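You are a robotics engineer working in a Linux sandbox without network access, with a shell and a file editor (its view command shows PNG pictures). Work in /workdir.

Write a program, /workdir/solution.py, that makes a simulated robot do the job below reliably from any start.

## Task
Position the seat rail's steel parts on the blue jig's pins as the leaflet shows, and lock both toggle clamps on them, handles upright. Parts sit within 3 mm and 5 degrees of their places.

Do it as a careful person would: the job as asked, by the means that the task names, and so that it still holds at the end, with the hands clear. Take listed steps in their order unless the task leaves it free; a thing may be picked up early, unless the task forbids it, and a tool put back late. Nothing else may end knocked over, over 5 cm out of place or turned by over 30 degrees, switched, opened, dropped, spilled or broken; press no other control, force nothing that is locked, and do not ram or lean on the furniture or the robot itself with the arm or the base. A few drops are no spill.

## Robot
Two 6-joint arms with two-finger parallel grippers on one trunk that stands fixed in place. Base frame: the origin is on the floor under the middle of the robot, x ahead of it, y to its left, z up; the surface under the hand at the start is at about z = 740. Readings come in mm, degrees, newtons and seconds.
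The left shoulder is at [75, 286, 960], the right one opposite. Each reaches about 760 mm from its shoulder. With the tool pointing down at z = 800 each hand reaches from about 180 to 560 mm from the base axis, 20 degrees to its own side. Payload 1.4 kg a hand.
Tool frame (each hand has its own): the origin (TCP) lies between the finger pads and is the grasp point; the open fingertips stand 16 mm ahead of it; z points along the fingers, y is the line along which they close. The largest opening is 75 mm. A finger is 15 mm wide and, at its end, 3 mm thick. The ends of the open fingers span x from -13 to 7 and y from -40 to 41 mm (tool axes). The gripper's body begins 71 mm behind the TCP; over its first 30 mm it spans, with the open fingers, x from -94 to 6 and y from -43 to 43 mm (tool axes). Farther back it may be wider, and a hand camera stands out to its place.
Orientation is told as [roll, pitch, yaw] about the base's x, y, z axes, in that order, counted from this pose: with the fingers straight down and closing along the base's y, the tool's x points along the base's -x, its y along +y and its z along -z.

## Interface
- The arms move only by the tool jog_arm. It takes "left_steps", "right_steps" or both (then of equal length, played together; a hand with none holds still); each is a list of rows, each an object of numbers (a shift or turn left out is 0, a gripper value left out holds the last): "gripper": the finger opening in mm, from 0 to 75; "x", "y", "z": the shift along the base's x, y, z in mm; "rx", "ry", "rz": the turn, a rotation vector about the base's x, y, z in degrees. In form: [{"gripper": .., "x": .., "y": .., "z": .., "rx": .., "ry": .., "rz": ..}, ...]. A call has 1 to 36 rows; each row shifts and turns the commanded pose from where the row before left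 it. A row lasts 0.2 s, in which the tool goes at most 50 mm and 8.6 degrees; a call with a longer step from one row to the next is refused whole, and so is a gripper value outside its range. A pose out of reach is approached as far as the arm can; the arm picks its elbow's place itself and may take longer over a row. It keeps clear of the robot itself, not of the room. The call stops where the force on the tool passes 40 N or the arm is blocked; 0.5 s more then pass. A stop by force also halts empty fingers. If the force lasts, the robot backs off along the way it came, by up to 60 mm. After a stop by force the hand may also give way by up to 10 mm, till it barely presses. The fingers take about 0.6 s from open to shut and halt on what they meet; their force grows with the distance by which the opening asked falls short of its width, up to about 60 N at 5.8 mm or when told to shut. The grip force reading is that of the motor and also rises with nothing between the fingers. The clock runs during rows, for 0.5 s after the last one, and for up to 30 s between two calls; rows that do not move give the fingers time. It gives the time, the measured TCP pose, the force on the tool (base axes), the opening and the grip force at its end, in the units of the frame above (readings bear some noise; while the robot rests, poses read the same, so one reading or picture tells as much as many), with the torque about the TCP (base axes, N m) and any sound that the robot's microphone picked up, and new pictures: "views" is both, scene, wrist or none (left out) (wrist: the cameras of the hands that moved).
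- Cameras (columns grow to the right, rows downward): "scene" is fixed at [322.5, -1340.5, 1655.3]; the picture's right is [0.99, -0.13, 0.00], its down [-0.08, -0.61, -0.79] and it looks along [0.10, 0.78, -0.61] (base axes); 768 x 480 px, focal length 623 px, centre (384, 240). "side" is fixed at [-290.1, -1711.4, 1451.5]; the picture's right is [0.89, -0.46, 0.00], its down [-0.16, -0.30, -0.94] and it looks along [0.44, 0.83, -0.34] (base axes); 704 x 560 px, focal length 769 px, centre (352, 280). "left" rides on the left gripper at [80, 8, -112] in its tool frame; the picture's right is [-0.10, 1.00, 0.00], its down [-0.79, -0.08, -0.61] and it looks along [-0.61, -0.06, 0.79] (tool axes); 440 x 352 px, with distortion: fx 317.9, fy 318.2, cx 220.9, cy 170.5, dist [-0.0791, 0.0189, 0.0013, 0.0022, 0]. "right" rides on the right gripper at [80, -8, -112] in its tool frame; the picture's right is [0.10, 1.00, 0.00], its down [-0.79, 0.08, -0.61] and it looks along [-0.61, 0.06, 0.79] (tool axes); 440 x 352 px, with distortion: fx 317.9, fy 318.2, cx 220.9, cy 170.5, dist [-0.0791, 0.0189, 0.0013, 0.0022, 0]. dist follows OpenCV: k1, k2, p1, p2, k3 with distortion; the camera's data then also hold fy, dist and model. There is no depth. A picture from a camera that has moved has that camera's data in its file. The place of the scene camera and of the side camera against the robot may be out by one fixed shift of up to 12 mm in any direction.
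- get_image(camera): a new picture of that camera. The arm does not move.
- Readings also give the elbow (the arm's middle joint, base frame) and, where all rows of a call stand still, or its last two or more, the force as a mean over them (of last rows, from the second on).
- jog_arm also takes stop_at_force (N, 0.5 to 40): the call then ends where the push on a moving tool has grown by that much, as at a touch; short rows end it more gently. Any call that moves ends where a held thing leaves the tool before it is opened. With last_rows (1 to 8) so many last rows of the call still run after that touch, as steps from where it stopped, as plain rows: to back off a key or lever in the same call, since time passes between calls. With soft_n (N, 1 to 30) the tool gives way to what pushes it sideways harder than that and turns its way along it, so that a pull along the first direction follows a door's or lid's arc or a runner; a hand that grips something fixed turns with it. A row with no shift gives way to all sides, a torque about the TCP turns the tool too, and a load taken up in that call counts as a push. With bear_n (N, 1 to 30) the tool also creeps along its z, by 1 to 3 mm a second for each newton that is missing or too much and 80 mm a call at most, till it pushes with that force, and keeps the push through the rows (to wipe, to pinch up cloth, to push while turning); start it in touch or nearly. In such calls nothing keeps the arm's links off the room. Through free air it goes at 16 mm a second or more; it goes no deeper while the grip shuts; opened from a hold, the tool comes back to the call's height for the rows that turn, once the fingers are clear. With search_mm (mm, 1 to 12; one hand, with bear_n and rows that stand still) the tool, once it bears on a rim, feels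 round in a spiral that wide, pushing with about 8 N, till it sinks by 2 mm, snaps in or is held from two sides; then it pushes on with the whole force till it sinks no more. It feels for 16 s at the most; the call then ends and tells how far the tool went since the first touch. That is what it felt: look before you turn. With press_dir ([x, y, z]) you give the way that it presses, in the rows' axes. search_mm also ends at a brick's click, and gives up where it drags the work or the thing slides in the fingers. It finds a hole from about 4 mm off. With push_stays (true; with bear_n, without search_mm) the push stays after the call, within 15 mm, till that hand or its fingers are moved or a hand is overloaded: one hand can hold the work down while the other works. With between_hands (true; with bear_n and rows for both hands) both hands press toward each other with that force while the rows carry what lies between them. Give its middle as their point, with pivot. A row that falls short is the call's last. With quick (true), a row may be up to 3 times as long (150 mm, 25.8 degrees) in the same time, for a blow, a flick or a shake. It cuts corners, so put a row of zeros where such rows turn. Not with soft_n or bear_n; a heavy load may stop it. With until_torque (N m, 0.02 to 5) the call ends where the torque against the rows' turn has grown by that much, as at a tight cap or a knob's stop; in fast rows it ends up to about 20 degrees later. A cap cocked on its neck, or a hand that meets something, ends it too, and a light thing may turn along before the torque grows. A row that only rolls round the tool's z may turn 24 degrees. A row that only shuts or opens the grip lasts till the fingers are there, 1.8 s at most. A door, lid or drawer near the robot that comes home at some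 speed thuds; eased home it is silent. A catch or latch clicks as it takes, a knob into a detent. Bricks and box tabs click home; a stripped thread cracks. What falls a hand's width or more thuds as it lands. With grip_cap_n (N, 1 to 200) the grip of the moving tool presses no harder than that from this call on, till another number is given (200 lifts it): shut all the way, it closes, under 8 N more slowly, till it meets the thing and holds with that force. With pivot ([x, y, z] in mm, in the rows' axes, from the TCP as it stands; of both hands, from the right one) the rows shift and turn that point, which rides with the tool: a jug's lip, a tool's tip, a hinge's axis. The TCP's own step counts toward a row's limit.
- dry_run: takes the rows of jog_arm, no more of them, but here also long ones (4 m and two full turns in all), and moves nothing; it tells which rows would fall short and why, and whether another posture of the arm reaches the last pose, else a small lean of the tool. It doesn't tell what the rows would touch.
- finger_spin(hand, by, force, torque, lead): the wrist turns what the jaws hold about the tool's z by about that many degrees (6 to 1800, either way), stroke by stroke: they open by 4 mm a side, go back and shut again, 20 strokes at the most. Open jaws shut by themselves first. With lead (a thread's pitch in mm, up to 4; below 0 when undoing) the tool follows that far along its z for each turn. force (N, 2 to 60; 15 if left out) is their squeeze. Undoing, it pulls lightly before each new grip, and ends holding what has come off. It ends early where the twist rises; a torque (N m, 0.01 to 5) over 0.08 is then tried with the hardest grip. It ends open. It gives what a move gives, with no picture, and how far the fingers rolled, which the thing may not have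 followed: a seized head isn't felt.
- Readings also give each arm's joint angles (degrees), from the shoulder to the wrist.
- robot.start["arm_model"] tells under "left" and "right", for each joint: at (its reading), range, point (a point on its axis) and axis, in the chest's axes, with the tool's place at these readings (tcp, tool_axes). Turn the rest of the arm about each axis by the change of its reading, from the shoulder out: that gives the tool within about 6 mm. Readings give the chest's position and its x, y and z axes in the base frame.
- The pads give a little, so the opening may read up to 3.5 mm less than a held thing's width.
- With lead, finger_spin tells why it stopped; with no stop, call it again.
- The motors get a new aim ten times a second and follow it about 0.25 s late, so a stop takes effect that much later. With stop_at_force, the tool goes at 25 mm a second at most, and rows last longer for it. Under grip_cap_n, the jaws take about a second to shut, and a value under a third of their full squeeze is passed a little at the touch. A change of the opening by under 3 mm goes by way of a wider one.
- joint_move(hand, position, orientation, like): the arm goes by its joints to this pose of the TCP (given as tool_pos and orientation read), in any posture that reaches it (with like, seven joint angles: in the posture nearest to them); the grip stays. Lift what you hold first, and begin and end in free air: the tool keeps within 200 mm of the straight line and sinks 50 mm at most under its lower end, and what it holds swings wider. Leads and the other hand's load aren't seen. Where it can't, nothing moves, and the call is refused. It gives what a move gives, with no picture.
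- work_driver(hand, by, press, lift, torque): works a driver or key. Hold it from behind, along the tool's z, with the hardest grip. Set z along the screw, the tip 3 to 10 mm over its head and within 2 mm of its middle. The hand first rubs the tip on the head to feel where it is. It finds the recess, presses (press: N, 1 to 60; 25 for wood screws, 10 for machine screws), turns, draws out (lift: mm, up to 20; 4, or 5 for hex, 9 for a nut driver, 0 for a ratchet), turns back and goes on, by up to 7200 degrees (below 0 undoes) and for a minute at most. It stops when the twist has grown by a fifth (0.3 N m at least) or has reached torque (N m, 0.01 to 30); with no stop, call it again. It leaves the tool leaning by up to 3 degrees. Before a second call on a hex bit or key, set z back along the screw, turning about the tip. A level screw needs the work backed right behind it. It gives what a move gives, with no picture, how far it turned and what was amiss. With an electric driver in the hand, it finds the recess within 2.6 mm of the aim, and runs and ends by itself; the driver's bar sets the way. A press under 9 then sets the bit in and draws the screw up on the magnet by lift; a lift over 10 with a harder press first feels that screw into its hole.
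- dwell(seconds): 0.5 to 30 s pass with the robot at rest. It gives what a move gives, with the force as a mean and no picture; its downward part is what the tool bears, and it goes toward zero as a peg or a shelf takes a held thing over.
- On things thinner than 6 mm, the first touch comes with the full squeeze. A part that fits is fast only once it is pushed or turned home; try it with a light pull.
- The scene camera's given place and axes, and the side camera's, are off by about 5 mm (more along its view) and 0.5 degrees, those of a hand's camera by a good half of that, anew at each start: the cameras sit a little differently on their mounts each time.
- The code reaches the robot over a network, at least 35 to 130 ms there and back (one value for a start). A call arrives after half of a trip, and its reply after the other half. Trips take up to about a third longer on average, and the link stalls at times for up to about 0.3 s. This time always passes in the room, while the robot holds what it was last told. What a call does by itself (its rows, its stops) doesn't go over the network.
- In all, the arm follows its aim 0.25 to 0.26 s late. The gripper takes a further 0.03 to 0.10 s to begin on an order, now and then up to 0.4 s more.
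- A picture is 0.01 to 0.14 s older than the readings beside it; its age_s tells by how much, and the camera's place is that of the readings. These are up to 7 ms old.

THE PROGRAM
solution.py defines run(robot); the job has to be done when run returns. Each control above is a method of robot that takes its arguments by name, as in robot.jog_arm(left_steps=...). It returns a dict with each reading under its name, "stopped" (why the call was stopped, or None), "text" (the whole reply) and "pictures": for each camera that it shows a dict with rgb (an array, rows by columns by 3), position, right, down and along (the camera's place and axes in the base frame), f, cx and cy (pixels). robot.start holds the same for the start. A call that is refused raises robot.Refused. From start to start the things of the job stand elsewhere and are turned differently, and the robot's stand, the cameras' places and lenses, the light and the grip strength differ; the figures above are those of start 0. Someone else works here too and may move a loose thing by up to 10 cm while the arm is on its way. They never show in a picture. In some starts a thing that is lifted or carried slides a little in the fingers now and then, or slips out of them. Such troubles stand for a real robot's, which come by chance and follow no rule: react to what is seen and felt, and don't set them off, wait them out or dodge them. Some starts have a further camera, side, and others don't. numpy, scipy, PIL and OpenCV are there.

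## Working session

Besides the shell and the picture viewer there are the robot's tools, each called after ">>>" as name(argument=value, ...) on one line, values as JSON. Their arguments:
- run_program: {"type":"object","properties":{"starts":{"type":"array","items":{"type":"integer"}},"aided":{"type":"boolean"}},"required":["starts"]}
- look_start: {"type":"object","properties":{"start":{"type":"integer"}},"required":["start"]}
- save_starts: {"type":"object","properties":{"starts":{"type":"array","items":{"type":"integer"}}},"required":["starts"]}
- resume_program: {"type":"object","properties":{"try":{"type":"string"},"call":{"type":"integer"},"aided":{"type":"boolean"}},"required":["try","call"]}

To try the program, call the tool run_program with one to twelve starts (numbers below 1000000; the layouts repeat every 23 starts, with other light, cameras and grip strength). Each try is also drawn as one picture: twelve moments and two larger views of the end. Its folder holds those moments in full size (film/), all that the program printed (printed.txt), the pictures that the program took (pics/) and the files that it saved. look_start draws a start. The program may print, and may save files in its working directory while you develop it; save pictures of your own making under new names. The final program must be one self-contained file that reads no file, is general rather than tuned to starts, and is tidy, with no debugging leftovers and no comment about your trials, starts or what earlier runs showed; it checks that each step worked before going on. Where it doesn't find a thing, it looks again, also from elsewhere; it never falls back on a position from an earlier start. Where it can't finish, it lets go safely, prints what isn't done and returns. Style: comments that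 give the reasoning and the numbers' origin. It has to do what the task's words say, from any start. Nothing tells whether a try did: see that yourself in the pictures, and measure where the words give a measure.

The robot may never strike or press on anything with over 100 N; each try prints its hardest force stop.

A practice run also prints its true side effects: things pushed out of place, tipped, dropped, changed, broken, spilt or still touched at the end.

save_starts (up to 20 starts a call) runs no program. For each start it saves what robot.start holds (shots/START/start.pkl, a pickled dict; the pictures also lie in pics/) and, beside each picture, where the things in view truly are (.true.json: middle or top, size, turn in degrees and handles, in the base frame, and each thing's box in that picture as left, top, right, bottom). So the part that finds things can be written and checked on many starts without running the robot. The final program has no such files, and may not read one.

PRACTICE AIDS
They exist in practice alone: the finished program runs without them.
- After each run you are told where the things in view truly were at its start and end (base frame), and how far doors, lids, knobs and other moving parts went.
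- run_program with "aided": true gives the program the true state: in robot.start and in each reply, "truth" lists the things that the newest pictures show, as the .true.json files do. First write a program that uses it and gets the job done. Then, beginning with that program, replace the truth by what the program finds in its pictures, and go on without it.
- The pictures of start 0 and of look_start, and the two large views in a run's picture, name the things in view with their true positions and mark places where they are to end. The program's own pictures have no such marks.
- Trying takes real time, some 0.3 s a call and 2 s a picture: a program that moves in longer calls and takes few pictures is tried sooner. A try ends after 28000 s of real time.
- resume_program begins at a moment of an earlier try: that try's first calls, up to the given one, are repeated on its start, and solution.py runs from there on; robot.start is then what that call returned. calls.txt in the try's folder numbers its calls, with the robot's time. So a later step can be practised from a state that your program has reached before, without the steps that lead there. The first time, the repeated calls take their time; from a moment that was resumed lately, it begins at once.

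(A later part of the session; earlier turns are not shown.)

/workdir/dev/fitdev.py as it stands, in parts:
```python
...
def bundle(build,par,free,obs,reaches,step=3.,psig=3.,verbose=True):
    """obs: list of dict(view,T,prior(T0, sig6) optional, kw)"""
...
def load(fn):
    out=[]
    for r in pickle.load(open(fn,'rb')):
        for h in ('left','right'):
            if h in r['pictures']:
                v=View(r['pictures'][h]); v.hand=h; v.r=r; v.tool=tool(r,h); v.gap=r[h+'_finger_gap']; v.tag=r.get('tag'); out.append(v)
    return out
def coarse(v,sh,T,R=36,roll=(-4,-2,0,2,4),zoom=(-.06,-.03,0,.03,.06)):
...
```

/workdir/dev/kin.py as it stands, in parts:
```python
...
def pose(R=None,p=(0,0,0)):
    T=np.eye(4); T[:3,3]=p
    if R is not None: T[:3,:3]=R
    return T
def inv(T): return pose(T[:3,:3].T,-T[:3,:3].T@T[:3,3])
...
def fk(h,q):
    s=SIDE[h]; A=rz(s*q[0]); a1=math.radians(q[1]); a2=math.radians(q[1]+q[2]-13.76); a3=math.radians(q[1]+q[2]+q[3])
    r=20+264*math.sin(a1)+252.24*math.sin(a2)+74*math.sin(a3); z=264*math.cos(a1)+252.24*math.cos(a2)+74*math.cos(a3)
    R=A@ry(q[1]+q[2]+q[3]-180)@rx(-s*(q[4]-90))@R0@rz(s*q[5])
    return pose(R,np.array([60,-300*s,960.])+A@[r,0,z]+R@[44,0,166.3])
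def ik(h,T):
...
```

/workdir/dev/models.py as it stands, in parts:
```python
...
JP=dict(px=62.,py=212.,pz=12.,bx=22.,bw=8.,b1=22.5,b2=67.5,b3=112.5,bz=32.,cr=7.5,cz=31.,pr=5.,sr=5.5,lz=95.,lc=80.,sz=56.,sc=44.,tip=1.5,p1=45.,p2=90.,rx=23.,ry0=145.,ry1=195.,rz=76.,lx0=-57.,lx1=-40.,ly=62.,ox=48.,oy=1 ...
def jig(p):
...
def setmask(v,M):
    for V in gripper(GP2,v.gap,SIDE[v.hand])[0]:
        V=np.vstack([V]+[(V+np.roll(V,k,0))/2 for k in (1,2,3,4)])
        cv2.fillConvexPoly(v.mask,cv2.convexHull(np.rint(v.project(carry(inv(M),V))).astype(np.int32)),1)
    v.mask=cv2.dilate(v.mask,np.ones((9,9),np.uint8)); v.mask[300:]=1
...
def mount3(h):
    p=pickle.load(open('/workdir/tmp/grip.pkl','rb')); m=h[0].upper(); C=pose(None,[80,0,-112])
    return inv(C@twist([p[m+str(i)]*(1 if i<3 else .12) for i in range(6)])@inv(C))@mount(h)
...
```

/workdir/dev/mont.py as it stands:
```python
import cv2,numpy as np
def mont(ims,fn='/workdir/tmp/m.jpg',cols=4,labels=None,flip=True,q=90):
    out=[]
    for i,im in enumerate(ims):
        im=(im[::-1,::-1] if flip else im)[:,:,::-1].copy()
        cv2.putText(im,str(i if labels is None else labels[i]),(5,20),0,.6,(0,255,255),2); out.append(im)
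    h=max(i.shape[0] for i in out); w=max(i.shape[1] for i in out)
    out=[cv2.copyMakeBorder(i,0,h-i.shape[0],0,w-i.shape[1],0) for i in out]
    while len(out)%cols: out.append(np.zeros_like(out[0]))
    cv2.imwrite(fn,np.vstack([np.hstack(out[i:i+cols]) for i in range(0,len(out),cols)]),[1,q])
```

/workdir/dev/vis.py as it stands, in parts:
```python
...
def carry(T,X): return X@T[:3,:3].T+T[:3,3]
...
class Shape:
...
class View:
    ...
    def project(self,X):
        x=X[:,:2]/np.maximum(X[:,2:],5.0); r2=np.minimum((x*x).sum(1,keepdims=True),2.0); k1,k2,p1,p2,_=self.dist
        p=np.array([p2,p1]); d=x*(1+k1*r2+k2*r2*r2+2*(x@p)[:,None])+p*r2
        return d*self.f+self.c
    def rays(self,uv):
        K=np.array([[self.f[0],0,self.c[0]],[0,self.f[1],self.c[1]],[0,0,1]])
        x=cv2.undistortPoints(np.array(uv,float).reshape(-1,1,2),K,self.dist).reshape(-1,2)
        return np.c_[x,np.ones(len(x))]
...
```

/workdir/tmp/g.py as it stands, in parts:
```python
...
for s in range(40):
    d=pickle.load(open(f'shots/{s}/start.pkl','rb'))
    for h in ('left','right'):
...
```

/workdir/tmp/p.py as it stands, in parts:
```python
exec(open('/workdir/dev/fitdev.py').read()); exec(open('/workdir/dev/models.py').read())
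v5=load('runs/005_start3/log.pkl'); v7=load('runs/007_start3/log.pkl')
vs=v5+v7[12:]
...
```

>>> run_program(starts=[0,1])

```text
start 0: the program ran to its end; ended at 115 s after 64 calls; force stops 0; side effects: none; picture: runs/009_start0/film.png
truly, at the start (base frame, mm): deep rail channel middle [574.0, 275.0, 753.0], turned -179.0 degrees; shallow closing panel middle [405.0, -606.0, 748.0], turned -94.0 degrees; dark bulkhead middle [405.0, -232.0, 751.0], turned 85.0 degrees; weld nut middle [371.0, -301.0, 745.0], turned 10.0 degrees; seat bracket middle [403.0, 106.0, 759.0], turned -98.0 degrees; dark bulkhead middle [394.0, -47.0, 751.0], turned -98.0 degrees; weld nut middle [347.0, -174.0, 745.0], turned 47.0 degrees; seat bracket middle [546.0, -476.0, 759.0], turned -147.0 degrees; belt bracket middle [393.0, -375.0, 757.0], turned -152.0 degrees; yellow toggle clamp arm middle [532.0, -359.0, 891.0], turned to 88.0 degrees (shut -3.0, open 91.0); red toggle clamp arm middle [532.0, -40.0, 891.0], turned to 88.0 degrees (shut -3.0, open 91.0); red toggle clamp middle [532.0, 24.0, 851.0], turned to 88.0 degrees (shut 0.0, open 88.0); yellow toggle clamp middle [532.0, -423.0, 851.0], turned to 88.0 degrees (shut 0.0, open 88.0)
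truly, at the end (base frame, mm): deep rail channel middle [574.0, 275.0, 753.0], turned -179.0 degrees; shallow closing panel middle [405.0, -606.0, 748.0], turned -94.0 degrees; dark bulkhead middle [405.0, -232.0, 751.0], turned 85.0 degrees; weld nut middle [371.0, -301.0, 745.0], turned 10.0 degrees; seat bracket middle [403.0, 106.0, 759.0], turned -98.0 degrees; dark bulkhead middle [394.0, -47.0, 751.0], turned -98.0 degrees; weld nut middle [347.0, -174.0, 745.0], turned 47.0 degrees; seat bracket middle [546.0, -476.0, 759.0], turned -147.0 degrees; belt bracket middle [393.0, -375.0, 757.0], turned -152.0 degrees; yellow toggle clamp arm middle [532.0, -359.0, 891.0], turned to 88.0 degrees (shut -3.0, open 91.0); yellow toggle clamp middle [532.0, -423.0, 851.0], turned to 88.0 degrees (shut 0.0, open 88.0); red toggle clamp arm middle [532.0, -40.0, 891.0], turned to 88.0 degrees (shut -3.0, open 91.0); red toggle clamp middle [532.0, 24.0, 851.0], turned to 88.0 degrees (shut 0.0, open 88.0); leaflet middle [814.0, -228.0, 873.0], turned -78.0 degrees
truly, parts that move: yellow toggle clamp arm turns from -3 (shut) to 91 (open) degrees: 88 at the start, 88 to 88 on the way, 88 at the end; red toggle clamp arm turns from -3 (shut) to 91 (open) degrees: 88 at the start, 88 to 88 on the way, 88 at the end; red toggle clamp turns from 0 (shut) to 88 (open) degrees: 88 at the start, 88 to 88 on the way, 88 at the end; yellow toggle clamp turns from 0 (shut) to 88 (open) degrees: 88 at the start, 88 to 88 on the way, 88 at the end
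real 325.5680356025696 439.7734498977661 clock 115.0

start 1: the program ran to its end; ended at 113 s after 64 calls; force stops 0; side effects: none; picture: runs/009_start1/film.png
truly, at the start (base frame, mm): deep rail channel middle [372.0, 55.0, 753.0], turned -88.0 degrees; shallow closing panel middle [421.0, -528.0, 748.0], turned 110.0 degrees; dark bulkhead middle [343.0, -129.0, 751.0], turned -156.0 degrees; weld nut middle [307.0, -249.0, 745.0], turned -14.0 degrees; seat bracket middle [553.0, 186.0, 759.0], turned -123.0 degrees; dark bulkhead middle [466.0, 59.0, 751.0], turned -3.0 degrees; weld nut middle [296.0, -38.0, 745.0], turned -124.0 degrees; seat bracket middle [617.0, -505.0, 759.0], turned -88.0 degrees; belt bracket middle [417.0, -219.0, 757.0], turned -48.0 degrees; red toggle clamp arm middle [532.0, -40.0, 891.0], turned to 88.0 degrees (shut -3.0, open 91.0); yellow toggle clamp arm middle [532.0, -359.0, 891.0], turned to 88.0 degrees (shut -3.0, open 91.0); red toggle clamp middle [532.0, 24.0, 851.0], turned to 88.0 degrees (shut 0.0, open 88.0); yellow toggle clamp middle [532.0, -423.0, 851.0], turned to 88.0 degrees (shut 0.0, open 88.0)
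truly, at the end (base frame, mm): deep rail channel middle [372.0, 55.0, 753.0], turned -88.0 degrees; shallow closing panel middle [421.0, -528.0, 748.0], turned 110.0 degrees; dark bulkhead middle [343.0, -129.0, 751.0], turned -156.0 degrees; weld nut middle [307.0, -249.0, 745.0], turned -14.0 degrees; seat bracket middle [553.0, 186.0, 759.0], turned -123.0 degrees; dark bulkhead middle [466.0, 59.0, 751.0], turned -3.0 degrees; weld nut middle [296.0, -38.0, 745.0], turned -124.0 degrees; seat bracket middle [617.0, -505.0, 759.0], turned -88.0 degrees; belt bracket middle [417.0, -219.0, 757.0], turned -48.0 degrees; yellow toggle clamp arm middle [532.0, -359.0, 891.0], turned to 88.0 degrees (shut -3.0, open 91.0); yellow toggle clamp middle [532.0, -423.0, 851.0], turned to 88.0 degrees (shut 0.0, open 88.0); red toggle clamp arm middle [532.0, -40.0, 891.0], turned to 88.0 degrees (shut -3.0, open 91.0); red toggle clamp middle [532.0, 24.0, 851.0], turned to 88.0 degrees (shut 0.0, open 88.0); leaflet middle [739.0, -96.0, 873.0], turned -78.0 degrees
truly, parts that move: red toggle clamp arm turns from -3 (shut) to 91 (open) degrees: 88 at the start, 88 to 88 on the way, 88 at the end; yellow toggle clamp arm turns from -3 (shut) to 91 (open) degrees: 88 at the start, 88 to 88 on the way, 88 at the end; red toggle clamp turns from 0 (shut) to 88 (open) degrees: 88 at the start, 88 to 88 on the way, 88 at the end; yellow toggle clamp turns from 0 (shut) to 88 (open) degrees: 88 at the start, 88 to 88 on the way, 88 at the end
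real 324.5498011112213 430.8646469116211 clock 112.5
```

```bash
cd /workdir && python3 - <<'E'
import pickle,numpy as np
np.set_printoptions(precision=2,suppress=True,linewidth=170,floatmode='fixed')
log=pickle.load(open('runs/009_start0/log.pkl','rb')); p=log[0][2]
for tag,cs,q,f,m,c,T in log:
    print('%-8s'%tag,'lag',cs[-1]-q,'moved',q-p,np.array(f)); p=q
E
```

```text
creep    lag [-0.02  0.84  0.77 -0.46  0.86 -0.30] moved [0.00 0.00 0.00 0.00 0.00 0.00] [0.20 0.70 1.80]
creep    lag [ 0.08  1.04  0.37 -0.36  0.56 -0.20] moved [0.10 0.00 0.60 0.10 0.50 0.10] [-0.40  0.30  0.70]
creep    lag [ 0.18  0.74  0.47 -0.16  0.76 -0.00] moved [0.10 0.50 0.10 0.00 0.00 0.00] [-0.30 -0.20  0.30]
creep    lag [0.28 0.94 0.67 0.04 0.96 0.20] moved [0.10 0.00 0.00 0.00 0.00 0.00] [ 0.30 -0.20  0.60]
creep    lag [0.38 0.84 0.47 0.24 0.86 0.40] moved [0.10 0.30 0.40 0.00 0.30 0.00] [-1.10 -0.40  0.60]
creep    lag [0.28 1.04 0.47 0.44 0.56 0.30] moved [0.30 0.00 0.20 0.00 0.50 0.30] [-0.40 -0.60  1.50]
creep    lag [0.48 0.84 0.57 0.64 0.76 0.60] moved [ 0.00  0.40  0.10  0.00  0.00 -0.10] [-1.30 -0.50  0.00]
creep    lag [0.38 0.94 0.67 0.84 0.66 0.70] moved [0.30 0.10 0.10 0.00 0.30 0.10] [ 0.60 -0.30  1.70]
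creep    lag [0.48 0.74 0.77 0.74 0.76 0.70] moved [0.10 0.40 0.10 0.30 0.10 0.20] [-0.50 -0.70  0.40]
creep    lag [0.48 0.84 0.77 0.64 0.76 0.60] moved [0.20 0.10 0.20 0.30 0.20 0.30] [-0.60  0.40  1.10]
creep    lag [0.48 0.84 0.77 0.64 0.86 0.80] moved [0.20 0.20 0.20 0.20 0.10 0.00] [ 0.10 -0.60  0.90]
creep    lag [0.68 0.94 0.67 0.74 0.86 0.80] moved [0.00 0.10 0.30 0.10 0.20 0.20] [-0.10 -0.50  1.40]
creep    lag [0.68 0.94 0.57 0.54 0.96 0.60] moved [0.20 0.20 0.30 0.40 0.10 0.40] [ 0.40 -0.90  0.90]
creep    lag [0.48 1.04 0.47 0.74 0.86 0.60] moved [0.40 0.10 0.30 0.00 0.30 0.20] [-0.80 -0.60  0.60]
creep    lag [0.28 0.74 0.27 0.34 0.56 0.30] moved [0.00 0.10 0.00 0.20 0.10 0.10] [-0.70 -0.60  0.40]
creep    lag [ 0.18  0.54 -0.03  0.14  0.46  0.10] moved [-0.10  0.00  0.10  0.00 -0.10  0.00] [ 1.40  0.10 -0.40]
creep    lag [-0.02  0.34 -0.13 -0.06  0.16 -0.10] moved [ 0.00  0.00 -0.10  0.00  0.10  0.00] [-0.80 -0.70  0.10]
creep    lag [-0.02  0.14 -0.33 -0.16  0.06 -0.20] moved [-0.20  0.00  0.00 -0.10 -0.10 -0.10] [-0.10  0.50 -0.80]
creep    lag [-0.12 -0.06 -0.53 -0.36 -0.04 -0.40] moved [-0.10  0.00  0.00  0.00 -0.10  0.00] [ 0.00  0.30 -0.60]
creep    lag [-0.32 -0.26 -0.73 -0.56 -0.34 -0.40] moved [ 0.00  0.00  0.00  0.00  0.10 -0.20] [-0.40 -0.50 -1.80]
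creep    lag [-0.32 -0.46 -0.93 -0.66 -0.44 -0.60] moved [-0.20  0.00  0.00 -0.10 -0.10  0.00] [ 0.20  0.00 -1.30]
creep    lag [-0.12 -0.66 -0.83 -0.86 -0.34 -0.20] moved [-0.40  0.00 -0.30  0.00 -0.30 -0.60] [-1.10 -0.30 -1.20]
creep    lag [-0.22 -0.86 -0.73 -0.96 -0.44 -0.40] moved [-0.10  0.00 -0.30 -0.10 -0.10  0.00] [-0.10 -0.20 -1.40]
creep    lag [-0.22 -0.96 -0.73 -0.96 -0.44 -0.20] moved [-0.20 -0.10 -0.20 -0.20 -0.20 -0.40] [-0.50  0.50 -1.10]
creep    lag [-0.22 -1.16 -0.63 -0.96 -0.54 -0.40] moved [-0.20  0.00 -0.30 -0.20 -0.10  0.00] [ 0.10  0.40 -1.30]
creep    lag [-0.32 -1.26 -0.83 -0.86 -0.54 -0.30] moved [-0.10 -0.10  0.00 -0.30 -0.20 -0.30] [-0.50  1.10 -1.70]
creep    lag [-0.22 -1.46 -0.63 -0.96 -0.74 -0.50] moved [-0.30  0.00 -0.40 -0.10  0.00  0.00] [ 0.20  0.20 -2.00]
creep    lag [-0.32 -1.26 -0.63 -0.66 -0.74 -0.30] moved [-0.10 -0.40 -0.20 -0.50 -0.20 -0.40] [ 0.70  0.70 -0.80]
app1_1   lag [0.42 0.71 0.91 0.65 0.57 0.81] moved [-0.60 -2.20 -2.00 -1.80 -1.00 -0.70] [-0.10  0.20  1.60]
app1_1   lag [0.59 0.77 0.81 0.67 0.68 0.80] moved [-0.20  0.40  0.60  0.90 -0.10 -0.90] [-0.50 -0.80  1.40]
app1_1   lag [0.54 0.68 0.80 0.71 0.82 0.64] moved [ 0.30 -0.60  0.20 -0.80 -0.10  0.70] [0.00 0.20 0.90]
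app1_1   lag [0.38 0.87 0.70 0.66 0.73 0.74] moved [-0.40  0.20 -0.60  0.00 -0.10  0.00] [-0.90  0.00  0.80]
app1_4   lag [0.19 0.73 1.07 0.32 0.65 0.45] moved [0.50 0.10 0.60 1.20 0.10 0.30] [-0.70 -0.70  1.80]
app1_4   lag [0.17 0.73 0.21 0.36 0.49 0.31] moved [ 0.10  0.00  0.00 -0.30  0.00 -0.20] [-0.20 -0.70  0.00]
app1_4   lag [0.56 1.23 0.41 0.60 0.73 0.62] moved [-0.60  0.00  0.60 -0.60 -0.20 -0.30] [-0.20 -0.60  1.40]
app1_4   lag [0.37 0.68 0.46 0.73 0.79 0.42] moved [ 0.30  0.00 -0.60  0.40 -0.40  0.50] [-1.20 -0.40  0.60]
app-1_1  lag [-0.24 -0.92 -1.04 -0.62 -0.46 -0.44] moved [0.10 2.10 1.90 0.70 1.90 0.30] [-0.10  0.60 -0.80]
app-1_1  lag [-0.08 -1.11 -0.68 -0.87 -0.61 -0.25] moved [ 0.10 -0.50 -0.70  0.80 -0.50 -0.20] [-0.40 -0.40 -1.40]
app-1_1  lag [-0.22 -1.06 -0.74 -0.78 -0.54 -0.53] moved [ 0.20  0.00 -0.30 -0.30  0.00  0.90] [-1.80  0.50 -1.60]
app-1_1  lag [-0.12 -1.31 -0.76 -0.76 -0.71 -0.38] moved [-0.30  1.00  0.30 -0.50  0.50  0.10] [ 0.50 -0.10 -0.80]
app-1_4  lag [-0.18 -1.30 -0.73 -0.94 -0.42 -0.51] moved [ 0.30  0.00  0.10  0.50 -0.30  0.20] [ 0.20  0.30 -1.40]
app-1_4  lag [-0.17 -1.30 -0.57 -0.96 -0.61 -0.32] moved [ 0.50 -0.50  0.10  0.10  0.10 -0.40] [ 0.40 -0.20 -1.60]
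app-1_4  lag [-0.11 -1.02 -0.72 -0.83 -0.52 -0.37] moved [-0.60  0.00  0.10  0.30 -0.50  0.00] [ 1.60  0.50 -1.40]
app-1_4  lag [ 0.01 -0.79 -0.61 -0.90 -0.46 -0.55] moved [ 0.40  0.00 -0.80  0.00  0.80  0.40] [-0.20  0.30 -0.20]
pulse1.0 lag [ 0.00 -0.10  0.00  0.10 -0.10  0.00] moved [ 0.00  0.10  0.00 -0.10  0.10  0.00] [-0.60  0.10 -0.10]
pulse1.0 lag [ 0.00  0.00  0.00 -0.10  0.00  0.00] moved [0.00 0.00 0.00 0.10 0.00 0.00] [-2.00  0.00 -0.80]
pulse1.0 lag [0.10 0.00 0.00 0.00 0.00 0.20] moved [-0.10  0.00  0.00  0.00  0.00 -0.20] [-0.30  0.10  0.20]
pulse1.0 lag [0.20 0.00 0.00 0.00 0.00 0.20] moved [-0.20  0.00  0.00  0.00  0.00 -0.20] [ 1.20  0.30 -0.60]
pulse1.5 lag [ 0.00 -0.10 -0.10 -0.20  0.00  0.00] moved [0.00 0.10 0.10 0.20 0.00 0.00] [-1.10  0.60 -1.20]
pulse1.5 lag [ 0.00  0.00 -0.10 -0.20 -0.10 -0.10] moved [0.00 0.00 0.10 0.20 0.10 0.10] [-0.80  0.60  0.00]
pulse1.5 lag [0.30 0.00 0.00 0.10 0.20 0.30] moved [-0.30  0.00  0.00 -0.10 -0.20 -0.30] [1.20 0.00 0.20]
pulse1.5 lag [0.10 0.00 0.00 0.10 0.10 0.20] moved [-0.10  0.00  0.00 -0.10 -0.10 -0.20] [0.90 0.60 0.00]
pulse2.0 lag [-0.20 -0.20 -0.20 -0.40 -0.20 -0.50] moved [0.20 0.20 0.20 0.40 0.20 0.50] [-1.40 -0.20 -1.10]
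pulse2.0 lag [ 0.00 -0.10 -0.30 -0.20 -0.20 -0.20] moved [0.00 0.10 0.30 0.20 0.20 0.20] [1.10 0.60 0.60]
pulse2.0 lag [0.10 0.30 0.00 0.40 0.20 0.40] moved [-0.10 -0.30  0.00 -0.40 -0.20 -0.40] [ 0.20 -0.10  0.00]
pulse2.0 lag [0.30 0.10 0.00 0.40 0.20 0.60] moved [-0.30 -0.10  0.00 -0.40 -0.20 -0.60] [ 0.80 -0.20  0.40]
dither   lag [ 0.08 -0.21 -0.05 -0.22  0.02  0.16] moved [-0.30 -0.20  0.00 -0.40 -0.90 -0.60] [ 1.40 -0.10  0.00]
dither   lag [ 0.08 -0.01 -0.50 -0.18  0.05  0.16] moved [ 1.30 -0.30 -0.80 -0.60 -0.10  1.40] [-1.40 -0.80 -0.90]
dither   lag [ 0.06 -0.09  0.10 -0.31  0.10  0.13] moved [-1.50 -0.30  0.10 -0.90  0.50 -1.80] [ 0.50 -0.30  0.80]
dither   lag [ 0.09 -0.03 -0.37 -0.03  0.04  0.23] moved [ 1.40 -0.50  1.10 -0.20  0.30  0.00] [-0.80  0.50 -0.10]
dither   lag [ 0.07  0.10 -0.40  0.06 -0.02  0.18] moved [-0.80 -0.30  0.10  0.90 -1.10  0.40] [ 0.20 -1.20  0.20]
dither   lag [ 0.16 -0.00 -0.58  0.21  0.03  0.21] moved [ 1.00 -0.30 -1.50 -0.70  0.60  0.60] [-1.40 -0.60 -0.40]
dwell    lag [ 0.16 -0.00 -0.58  0.11  0.03  0.21] moved [0.00 0.00 0.00 0.10 0.00 0.00] [-2.40 -0.10 -1.10]
```

```bash
cd /workdir && cat > tmp/a.py <<'E'
exec(open('/workdir/dev/fitdev.py').read()); exec(open('/workdir/dev/models.py').read())
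v7=load('runs/007_start3/log.pkl')
x=np.array([-0.56,2.26,-2.76,3.91,-1.26,-2.82])
J=dict(JP,px=61.3,py=204,bx=22.8,bw=8.9,b1=22,b2=67,b3=108,bz=33.4,cr=8.15,cz=28.9,pr=4.7,sr=5,lz=89.8,lc=77.7,sz=57.6,sc=47.5,rx=23.5,ry0=143.5,ry1=191.6,rz=73.7,lx0=-58,lx1=-44,ly=65.3,ox=48,oy=191.2,orr=6.9)
sh=Shape(*jig(J)); ims=[]
for i in (19,20):
    v=v7[i]; setmask(v,mount3('right'))
    T=inv(fk('right',ik('right',v.tool)+x)@mount3('right'))@pose(None,[482,-200,740])
    o=dict(view=v,T=coarse(v,sh,T,R=10,roll=(0,),zoom=(0,))); o['prior']=(o['T'],[4,4,4,.5,.5,.5]); bundle(jig,J,[],[o],[4,3,2,2],verbose=False)
    # rectify on the plane x=0 of the jig
    Y,Z=np.meshgrid(np.arange(-110,-290,-.2),np.arange(200,50,-.2)); uv=v.project(carry(o['T'],np.c_[0*Y.ravel(),Y.ravel(),Z.ravel()])).astype(np.float32).reshape(*Y.shape,2)
    im=(255*(cv2.remap(v.rgb,uv[...,0],uv[...,1],cv2.INTER_CUBIC)/255.)**.6).astype(np.uint8)
    for y in range(120,290,20): cv2.line(im,((y-110)*5,0),((y-110)*5,750),(255,0,0),1); cv2.putText(im,str(y),((y-110)*5,740),0,.5,(255,255,0),1)
    for z in range(60,200,20): cv2.line(im,(0,(200-z)*5),(900,(200-z)*5),(255,0,0),1); cv2.putText(im,str(z),(0,(200-z)*5),0,.5,(255,255,0),1)
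    ims.append(im)
mont(ims,cols=2,flip=False)
# shelf corners from scene pictures
for s,pts in ((0,[(238,290),(107,295),(236,310),(251,93)]),(2,[(338,286),(174,345),(340,313)]),(3,[(372,335),(248,367),(372,358),(75,172)]),(1,[(252,375),(65,440)])):
    v=View(pickle.load(open(f'shots/{s}/start.pkl','rb'))['pictures']['scene']); d=v.rays(pts)@v.given[:3,:3].T; o=v.given[:3,3]
    print(s,[ (o+r*(z-o[2])/r[2]).round() for r in d for z in (893,)])
E
python3 tmp/a.py
```

```text
0 [array([ 170., -481.,  893.]), array([ -62., -464.,  893.]), array([ 169., -533.,  893.]), array([163., 358., 893.])]
2 [array([ 156., -454.,  893.]), array([ -69., -436.,  893.]), array([ 137., -497.,  893.])]
3 [array([ 146., -462.,  893.]), array([ -39., -416.,  893.]), array([ 117., -504.,  893.]), array([-83., 369., 893.])]
1 [array([ 165., -465.,  893.]), array([ -69., -450.,  893.])]
```

View /workdir/tmp/m.jpg

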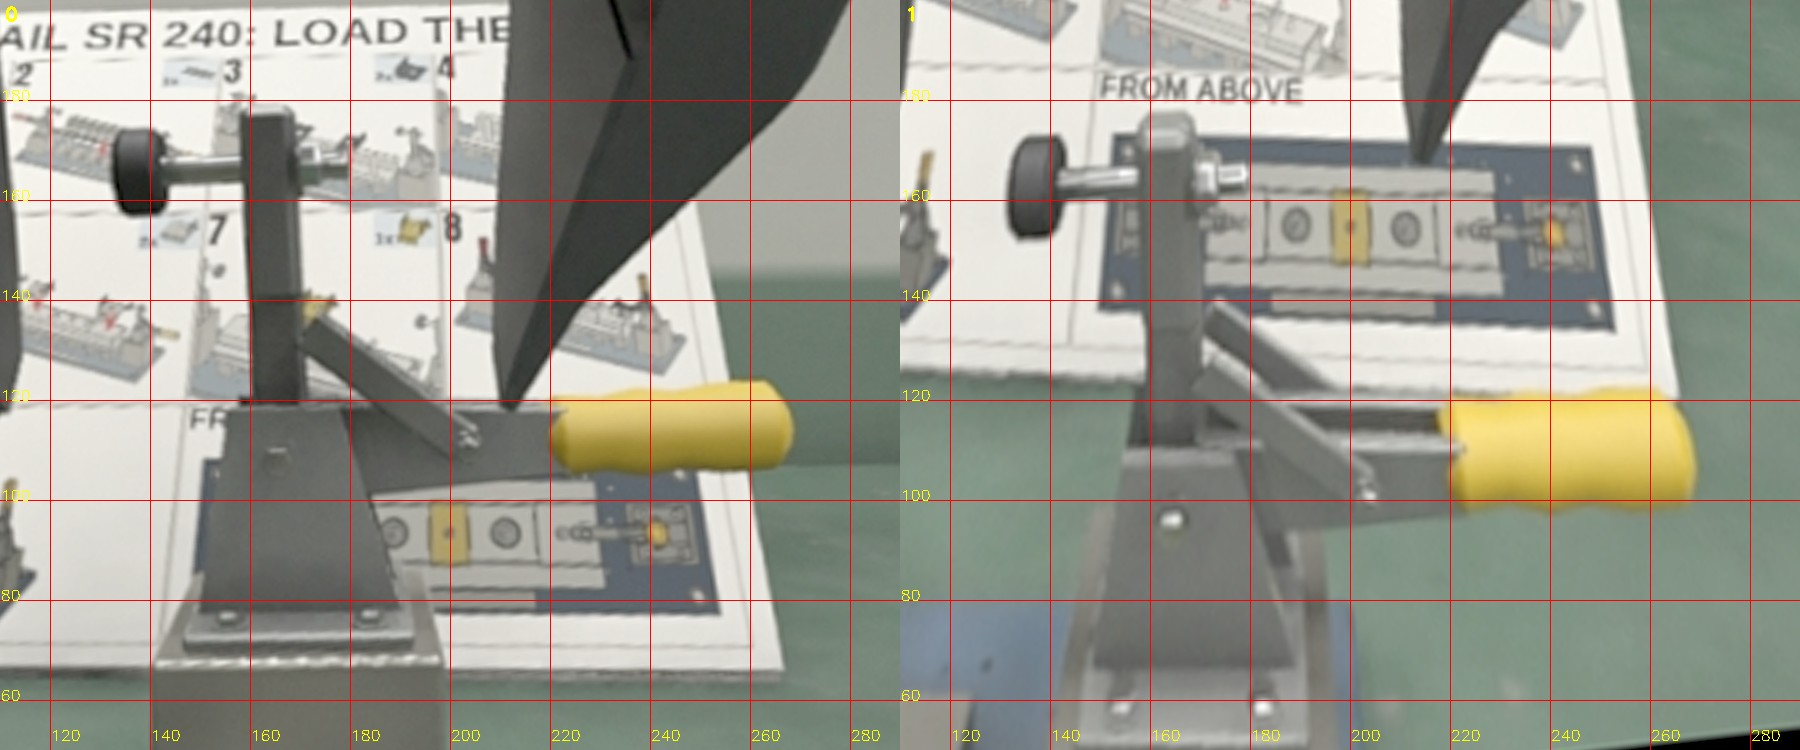

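```bash
cd /workdir && cat > tmp/a.py <<'E'
exec(open('/workdir/dev/fitdev.py').read())
def tri(obs):
    A=0;b=0
    for s,p in obs:
        v=View(pickle.load(open(f'shots/{s}/start.pkl','rb'))['pictures']['scene']); d=(v.rays([p])@v.given[:3,:3].T)[0]; d/=np.linalg.norm(d); M=np.eye(3)-np.outer(d,d); A=A+M; b=b+M@v.given[:3,3]
    return np.linalg.solve(A,b)
print(tri([(0,(238,290)),(2,(338,286)),(3,(372,335)),(1,(252,375)),(4,(345,407))]))
print(tri([(0,(236,310)),(2,(340,313)),(3,(372,358))]))
print(tri([(0,(107,295)),(2,(174,345)),(1,(65,440))]))
E
python3 tmp/a.py
mkdir -p src; cat > src/p1_geometry.py <<'E'
"""Load the seat rail's steel parts on the blue jig's pins and lock both toggle clamps.

The arms are soft and truly lie up to 6 degrees from where they are read, while a
hole has to meet its pin within 3 mm. So everything is done by sight:

* Wire models of the fingers, the jig and the parts are fitted to the edges in the
  pictures, and one Kalman filter turns these fits into the places of the things and
  the errors of the arms and cameras.
* For each part a grip is chosen that is within reach and clear both where the part
  lies and on its pins. Where there is none, the part is first set down elsewhere.
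* Every step is checked in a new picture before the next one begins.

Units are mm and degrees; a pose is a 4 x 4 matrix.
"""
import itertools
import math

import cv2
import numpy as np
from scipy.spatial import ConvexHull

TABLE_Z = 740.0  # from the robot's data sheet; the filter takes up the last millimetres
HANDS = ("right", "left")
SIDE = {"right": 1.0, "left": -1.0}  # the left arm is the mirror image of the right one
RANDOM = np.random.default_rng(0)


# ---------------------------------------------------------------------------- poses

def rx(angle):
    c, s = math.cos(math.radians(angle)), math.sin(math.radians(angle))
    return np.array([[1, 0, 0], [0, c, -s], [0, s, c]])


def ry(angle):
    c, s = math.cos(math.radians(angle)), math.sin(math.radians(angle))
    return np.array([[c, 0, s], [0, 1, 0], [-s, 0, c]])


def rz(angle):
    c, s = math.cos(math.radians(angle)), math.sin(math.radians(angle))
    return np.array([[c, -s, 0], [s, c, 0], [0, 0, 1]])


def pose(R=None, p=(0, 0, 0)):
    T = np.eye(4)
    T[:3, 3] = p
    if R is not None:
        T[:3, :3] = R
    return T


def shift(x=0.0, y=0.0, z=0.0):
    return pose(None, (x, y, z))


def lying(x, y, yaw):
    """The pose of a thing that lies on the table."""
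    return pose(rz(yaw), (x, y, TABLE_Z))


def inv(T):
    return pose(T[:3, :3].T, -T[:3, :3].T @ T[:3, 3])


def carry(T, points):
    return points @ T[:3, :3].T + T[:3, 3]


def twist(v):
    """The pose for a shift and a rotation vector."""
    return pose(cv2.Rodrigues(np.radians(np.array(v[3:6], float)))[0], v[:3])


def untwist(T):
    """The shift and the rotation vector of a pose that is turned by well under 180 degrees."""
    axis = np.array([T[2, 1] - T[1, 2], T[0, 2] - T[2, 0], T[1, 0] - T[0, 1]]) / 2
    sine = np.linalg.norm(axis)
    angle = math.degrees(math.atan2(sine, (np.trace(T[:3, :3]) - 1) / 2))
    return np.concatenate([T[:3, 3], axis * (angle / sine if sine > 1e-12 else 0.0)])


def unit(v):
    return v / (np.linalg.norm(v, axis=-1, keepdims=True) + 1e-12)


def apart(A, B):
    return np.linalg.norm(A[:3, 3] - B[:3, 3])


# ------------------------------------------------------------------------ kinematics
# The link sizes and joint ranges are those of the robot's arm model, written in closed
# form: joint 1 swings the arm's plane, joints 2 to 4 bend in it, 5 and 6 tilt and roll.

DOWN = np.diag([-1.0, 1.0, -1.0])  # the tool's axes at orientation [0, 0, 0]
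UPPER_ARM, FOREARM, FOREARM_BEND, WRIST = 264.0, 252.24, 13.76, 74.0
WRIST_TO_TCP = np.array([44.0, 0.0, 166.3])
# The ranges, less 3 degrees for the friction that a command has to overcome. The elbow
# is straight at 13.8 degrees, where a small step of the tool would need a large one of it.
JOINT_MIN = np.array([-120.0, -60.0, 27.0, -85.0, 15.0, -114.0])
JOINT_MAX = np.array([120.0, 115.0, 165.0, 85.0, 165.0, 114.0])


def arm_points(hand, q):
    """Shoulder, elbow, end of the forearm and wrist centre."""
    angles = np.radians([90.0, q[1], q[1] + q[2] - FOREARM_BEND, q[1] + q[2] + q[3]])
    lengths = np.array([20.0, UPPER_ARM, FOREARM, WRIST])
    out, up = np.cumsum(lengths * np.sin(angles)), np.cumsum(lengths * np.cos(angles))
    swing = math.radians(SIDE[hand] * q[0])
    return np.array([60 + out * math.cos(swing), out * math.sin(swing) - 300 * SIDE[hand], 960 + up]).T


def forward(hand, q):
    s = SIDE[hand]
    R = rz(s * q[0]) @ ry(q[1] + q[2] + q[3] - 180) @ rx(s * (90 - q[4])) @ DOWN @ rz(s * q[5])
    return pose(R, arm_points(hand, q)[3] + R @ WRIST_TO_TCP)


def inverse(hand, T):
    """The joint angles (elbow up) for a pose; the arm is stretched out where it is too far."""
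    s = SIDE[hand]
    x, y, z = T[:3, 3] - T[:3, :3] @ WRIST_TO_TCP - (60, -300 * s, 960)
    swing = math.degrees(math.atan2(y, x))
    M = rz(-swing) @ T[:3, :3] @ DOWN
    tilt = math.degrees(math.asin(max(-1.0, min(1.0, -M[1, 2]))))
    roll = math.degrees(math.atan2(M[1, 0], M[1, 1]))
    bend = math.atan2(M[0, 2], M[2, 2]) + math.pi
    out, up = math.hypot(x, y) - 20 - WRIST * math.sin(bend), z - WRIST * math.cos(bend)
    cosine = (out ** 2 + up ** 2 - UPPER_ARM ** 2 - FOREARM ** 2) / (2 * UPPER_ARM * FOREARM)
    fold = math.acos(max(-1.0, min(1.0, cosine)))
    shoulder = math.degrees(math.atan2(out, up) - math.atan2(FOREARM * math.sin(fold), UPPER_ARM + FOREARM * math.cos(fold)))
    elbow = math.degrees(fold) + FOREARM_BEND
    return np.array([s * swing, shoulder, elbow, math.degrees(bend) - shoulder - elbow, 90 - s * tilt, -s * roll])


def leeway(q):
    """How far the joints are from the nearest end of their ranges; below 0 out of reach."""
    return min((q - JOINT_MIN).min(), (JOINT_MAX - q).min())


def read_joints(reply, hand):
    """Joint angles from the tool's pose, which is read more finely than they are."""
    roll, pitch, yaw = reply[hand + "_orientation"]
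    return inverse(hand, pose(rz(yaw) @ ry(pitch) @ rx(roll) @ DOWN, reply[hand + "_tool_pos"]))


E
cat > src/p2_shapes.py <<'E'
# ---------------------------------------------------------------------------- shapes

def box(x0, x1, y0, y1, z0, z1):
    return np.array(list(itertools.product((x0, x1), (y0, y1), (z0, z1))), float)


def lathe(y, profile, sides=12):
    """An upright round body on the y axis, from (radius, height) pairs."""
    a = np.arange(sides) * 2 * np.pi / sides
    return np.vstack([np.c_[r * np.cos(a), y + r * np.sin(a), np.full(sides, z)] for r, z in profile])


def slab(half_x, outline):
    """A body that is a (y, z) outline drawn out along x."""
    return np.array([[x, y, z] for x in (-half_x, half_x) for y, z in outline], float)


def ear(y0, y1, half_x, z0, z1, cut):
    """An upright plate across the rail, with its top corners cut off."""
    outline = ((half_x, z0), (half_x, z1 - cut), (half_x - cut, z1))
    return np.array([[s * x, y, z] for y in (y0, y1) for s in (-1, 1) for x, z in outline], float)


def rim(centre, radius, normal=(0, 0, 1)):
    """The outline of a hole, in a face that looks along z or y."""
    a = np.arange(17) * np.pi / 8
    second = np.cross(normal, (1, 0, 0))
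    return centre + radius * (np.outer(np.cos(a), (1, 0, 0)) + np.outer(np.sin(a), second)), np.array(normal, float)


def both_ends(solids):
    return solids + [V * (1, -1, 1) for V in solids]


def both_sides(solids):
    return solids + [V * (-1, 1, 1) for V in solids]


class Body:
    """A union of convex solids, each given by its corners."""

    def __init__(self, solids):
        self.solids = solids
        self.hulls = [ConvexHull(V) for V in solids]
        faces = [h.equations[np.unique(h.equations.round(4), axis=0, return_index=True)[1]] for h in self.hulls]
        self.planes = np.vstack(faces).astype(np.float32)
        self.starts = np.cumsum([0] + [len(f) for f in faces[:-1]])
        corners = np.vstack(solids)
        self.low, self.high = corners.min(0), corners.max(0)
        self.middle, self.radius = (self.low + self.high) / 2, np.linalg.norm(self.high - self.low) / 2

    def distance(self, points):
        """At most the distance of each point from the body; below 0 inside it."""
        heights = self.planes[:, :3] @ points.T.astype(np.float32) + self.planes[:, 3:]
        return np.min([h.max(0) for h in np.split(heights, self.starts[1:])], axis=0)

    def hides(self, eye, points):
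        """Whether the body lies between the eye and each point."""
        rays = points - eye
        length = np.linalg.norm(rays, axis=1, keepdims=True)
        rate = (rays / length).astype(np.float32) @ self.planes[:, :3].T
        rate[np.abs(rate) < 1e-7] = 1e-7
        t = -(self.planes[:, :3] @ eye + self.planes[:, 3] + 0.05).astype(np.float32) / rate
        enter = np.maximum.reduceat(np.where(rate < 0, t, 0), self.starts, axis=1)
        leave = np.minimum.reduceat(np.where(rate > 0, t, 1e6), self.starts, axis=1)
        return ((enter < leave) & (enter < length - 0.6)).any(1)

    def skin(self, step):
        """Points on the surface, about one step apart."""
        points = list(self.solids)
        for V, hull in zip(self.solids, self.hulls):
            for corners in V[hull.simplices]:
                n = int(np.linalg.norm(corners - np.roll(corners, 1, 0), axis=1).max() / step * 2) + 1
                weights = [(i, j, n - i - j) for i in range(n + 1) for j in range(n + 1 - i)]
                points.append(np.array(weights) @ corners / n)
        points = np.vstack(points)
        return points[np.unique(np.rint(points / step), axis=0, return_index=True)[1]]


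class Wire:
    """Sample points along the edges that a body shows in a picture."""

    ROUND, SHARP, DRAWN = range(3)  # seen only as an outline; a fold; a hole or a mark

    def __init__(self, body, curves, step):
        edges = [(a, b, n, n, self.DRAWN) for V, n in curves for a, b in zip(V, V[1:])]
        for V, hull in zip(body.solids, body.hulls):
            normals = hull.equations[:, :3]
            for face, (corners, neighbours) in enumerate(zip(V[hull.simplices], hull.neighbors)):
                for k, other in enumerate(neighbours):
                    flatness = normals[face] @ normals[other]
                    if other > face and flatness < 0.999:
                        edges.append((corners[k - 1], corners[k - 2], normals[face], normals[other],
                                      self.ROUND if flatness > 0.8 else self.SHARP))
        a, b, n1, n2, sort = map(np.array, zip(*edges))
        length = np.linalg.norm(b - a, axis=1)
        count = np.ceil(length / step).astype(int)
        k = np.repeat(np.arange(len(a)), count)
        along = np.concatenate([(np.arange(c) + 0.5) / c for c in count])
        points, ways = a[k] + along[:, None] * (b - a)[k], unit(b - a)[k]
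        # Where two solids join flush, half or all of a small circle round the edge is metal.
        metal = sum(body.distance(points + 0.2 * (math.cos(t) * n1[k] + math.sin(t) * np.cross(ways, n1[k]))) < 0
                    for t in (np.arange(8) + 0.5) * np.pi / 4)
        real = (sort[k] != self.SHARP) | ((metal != 4) & (metal < 7))
        self.points, self.ways, self.n1, self.n2, self.sort, self.span = (
            v[real] for v in (points, ways, n1[k], n2[k], sort[k], (length / count)[k]))


E
echo ok
```

```text
[ 165.68 -437.65  861.98]
[ 156.27 -449.31  824.1 ]
[ -72.37 -432.22  874.26]
ok
```

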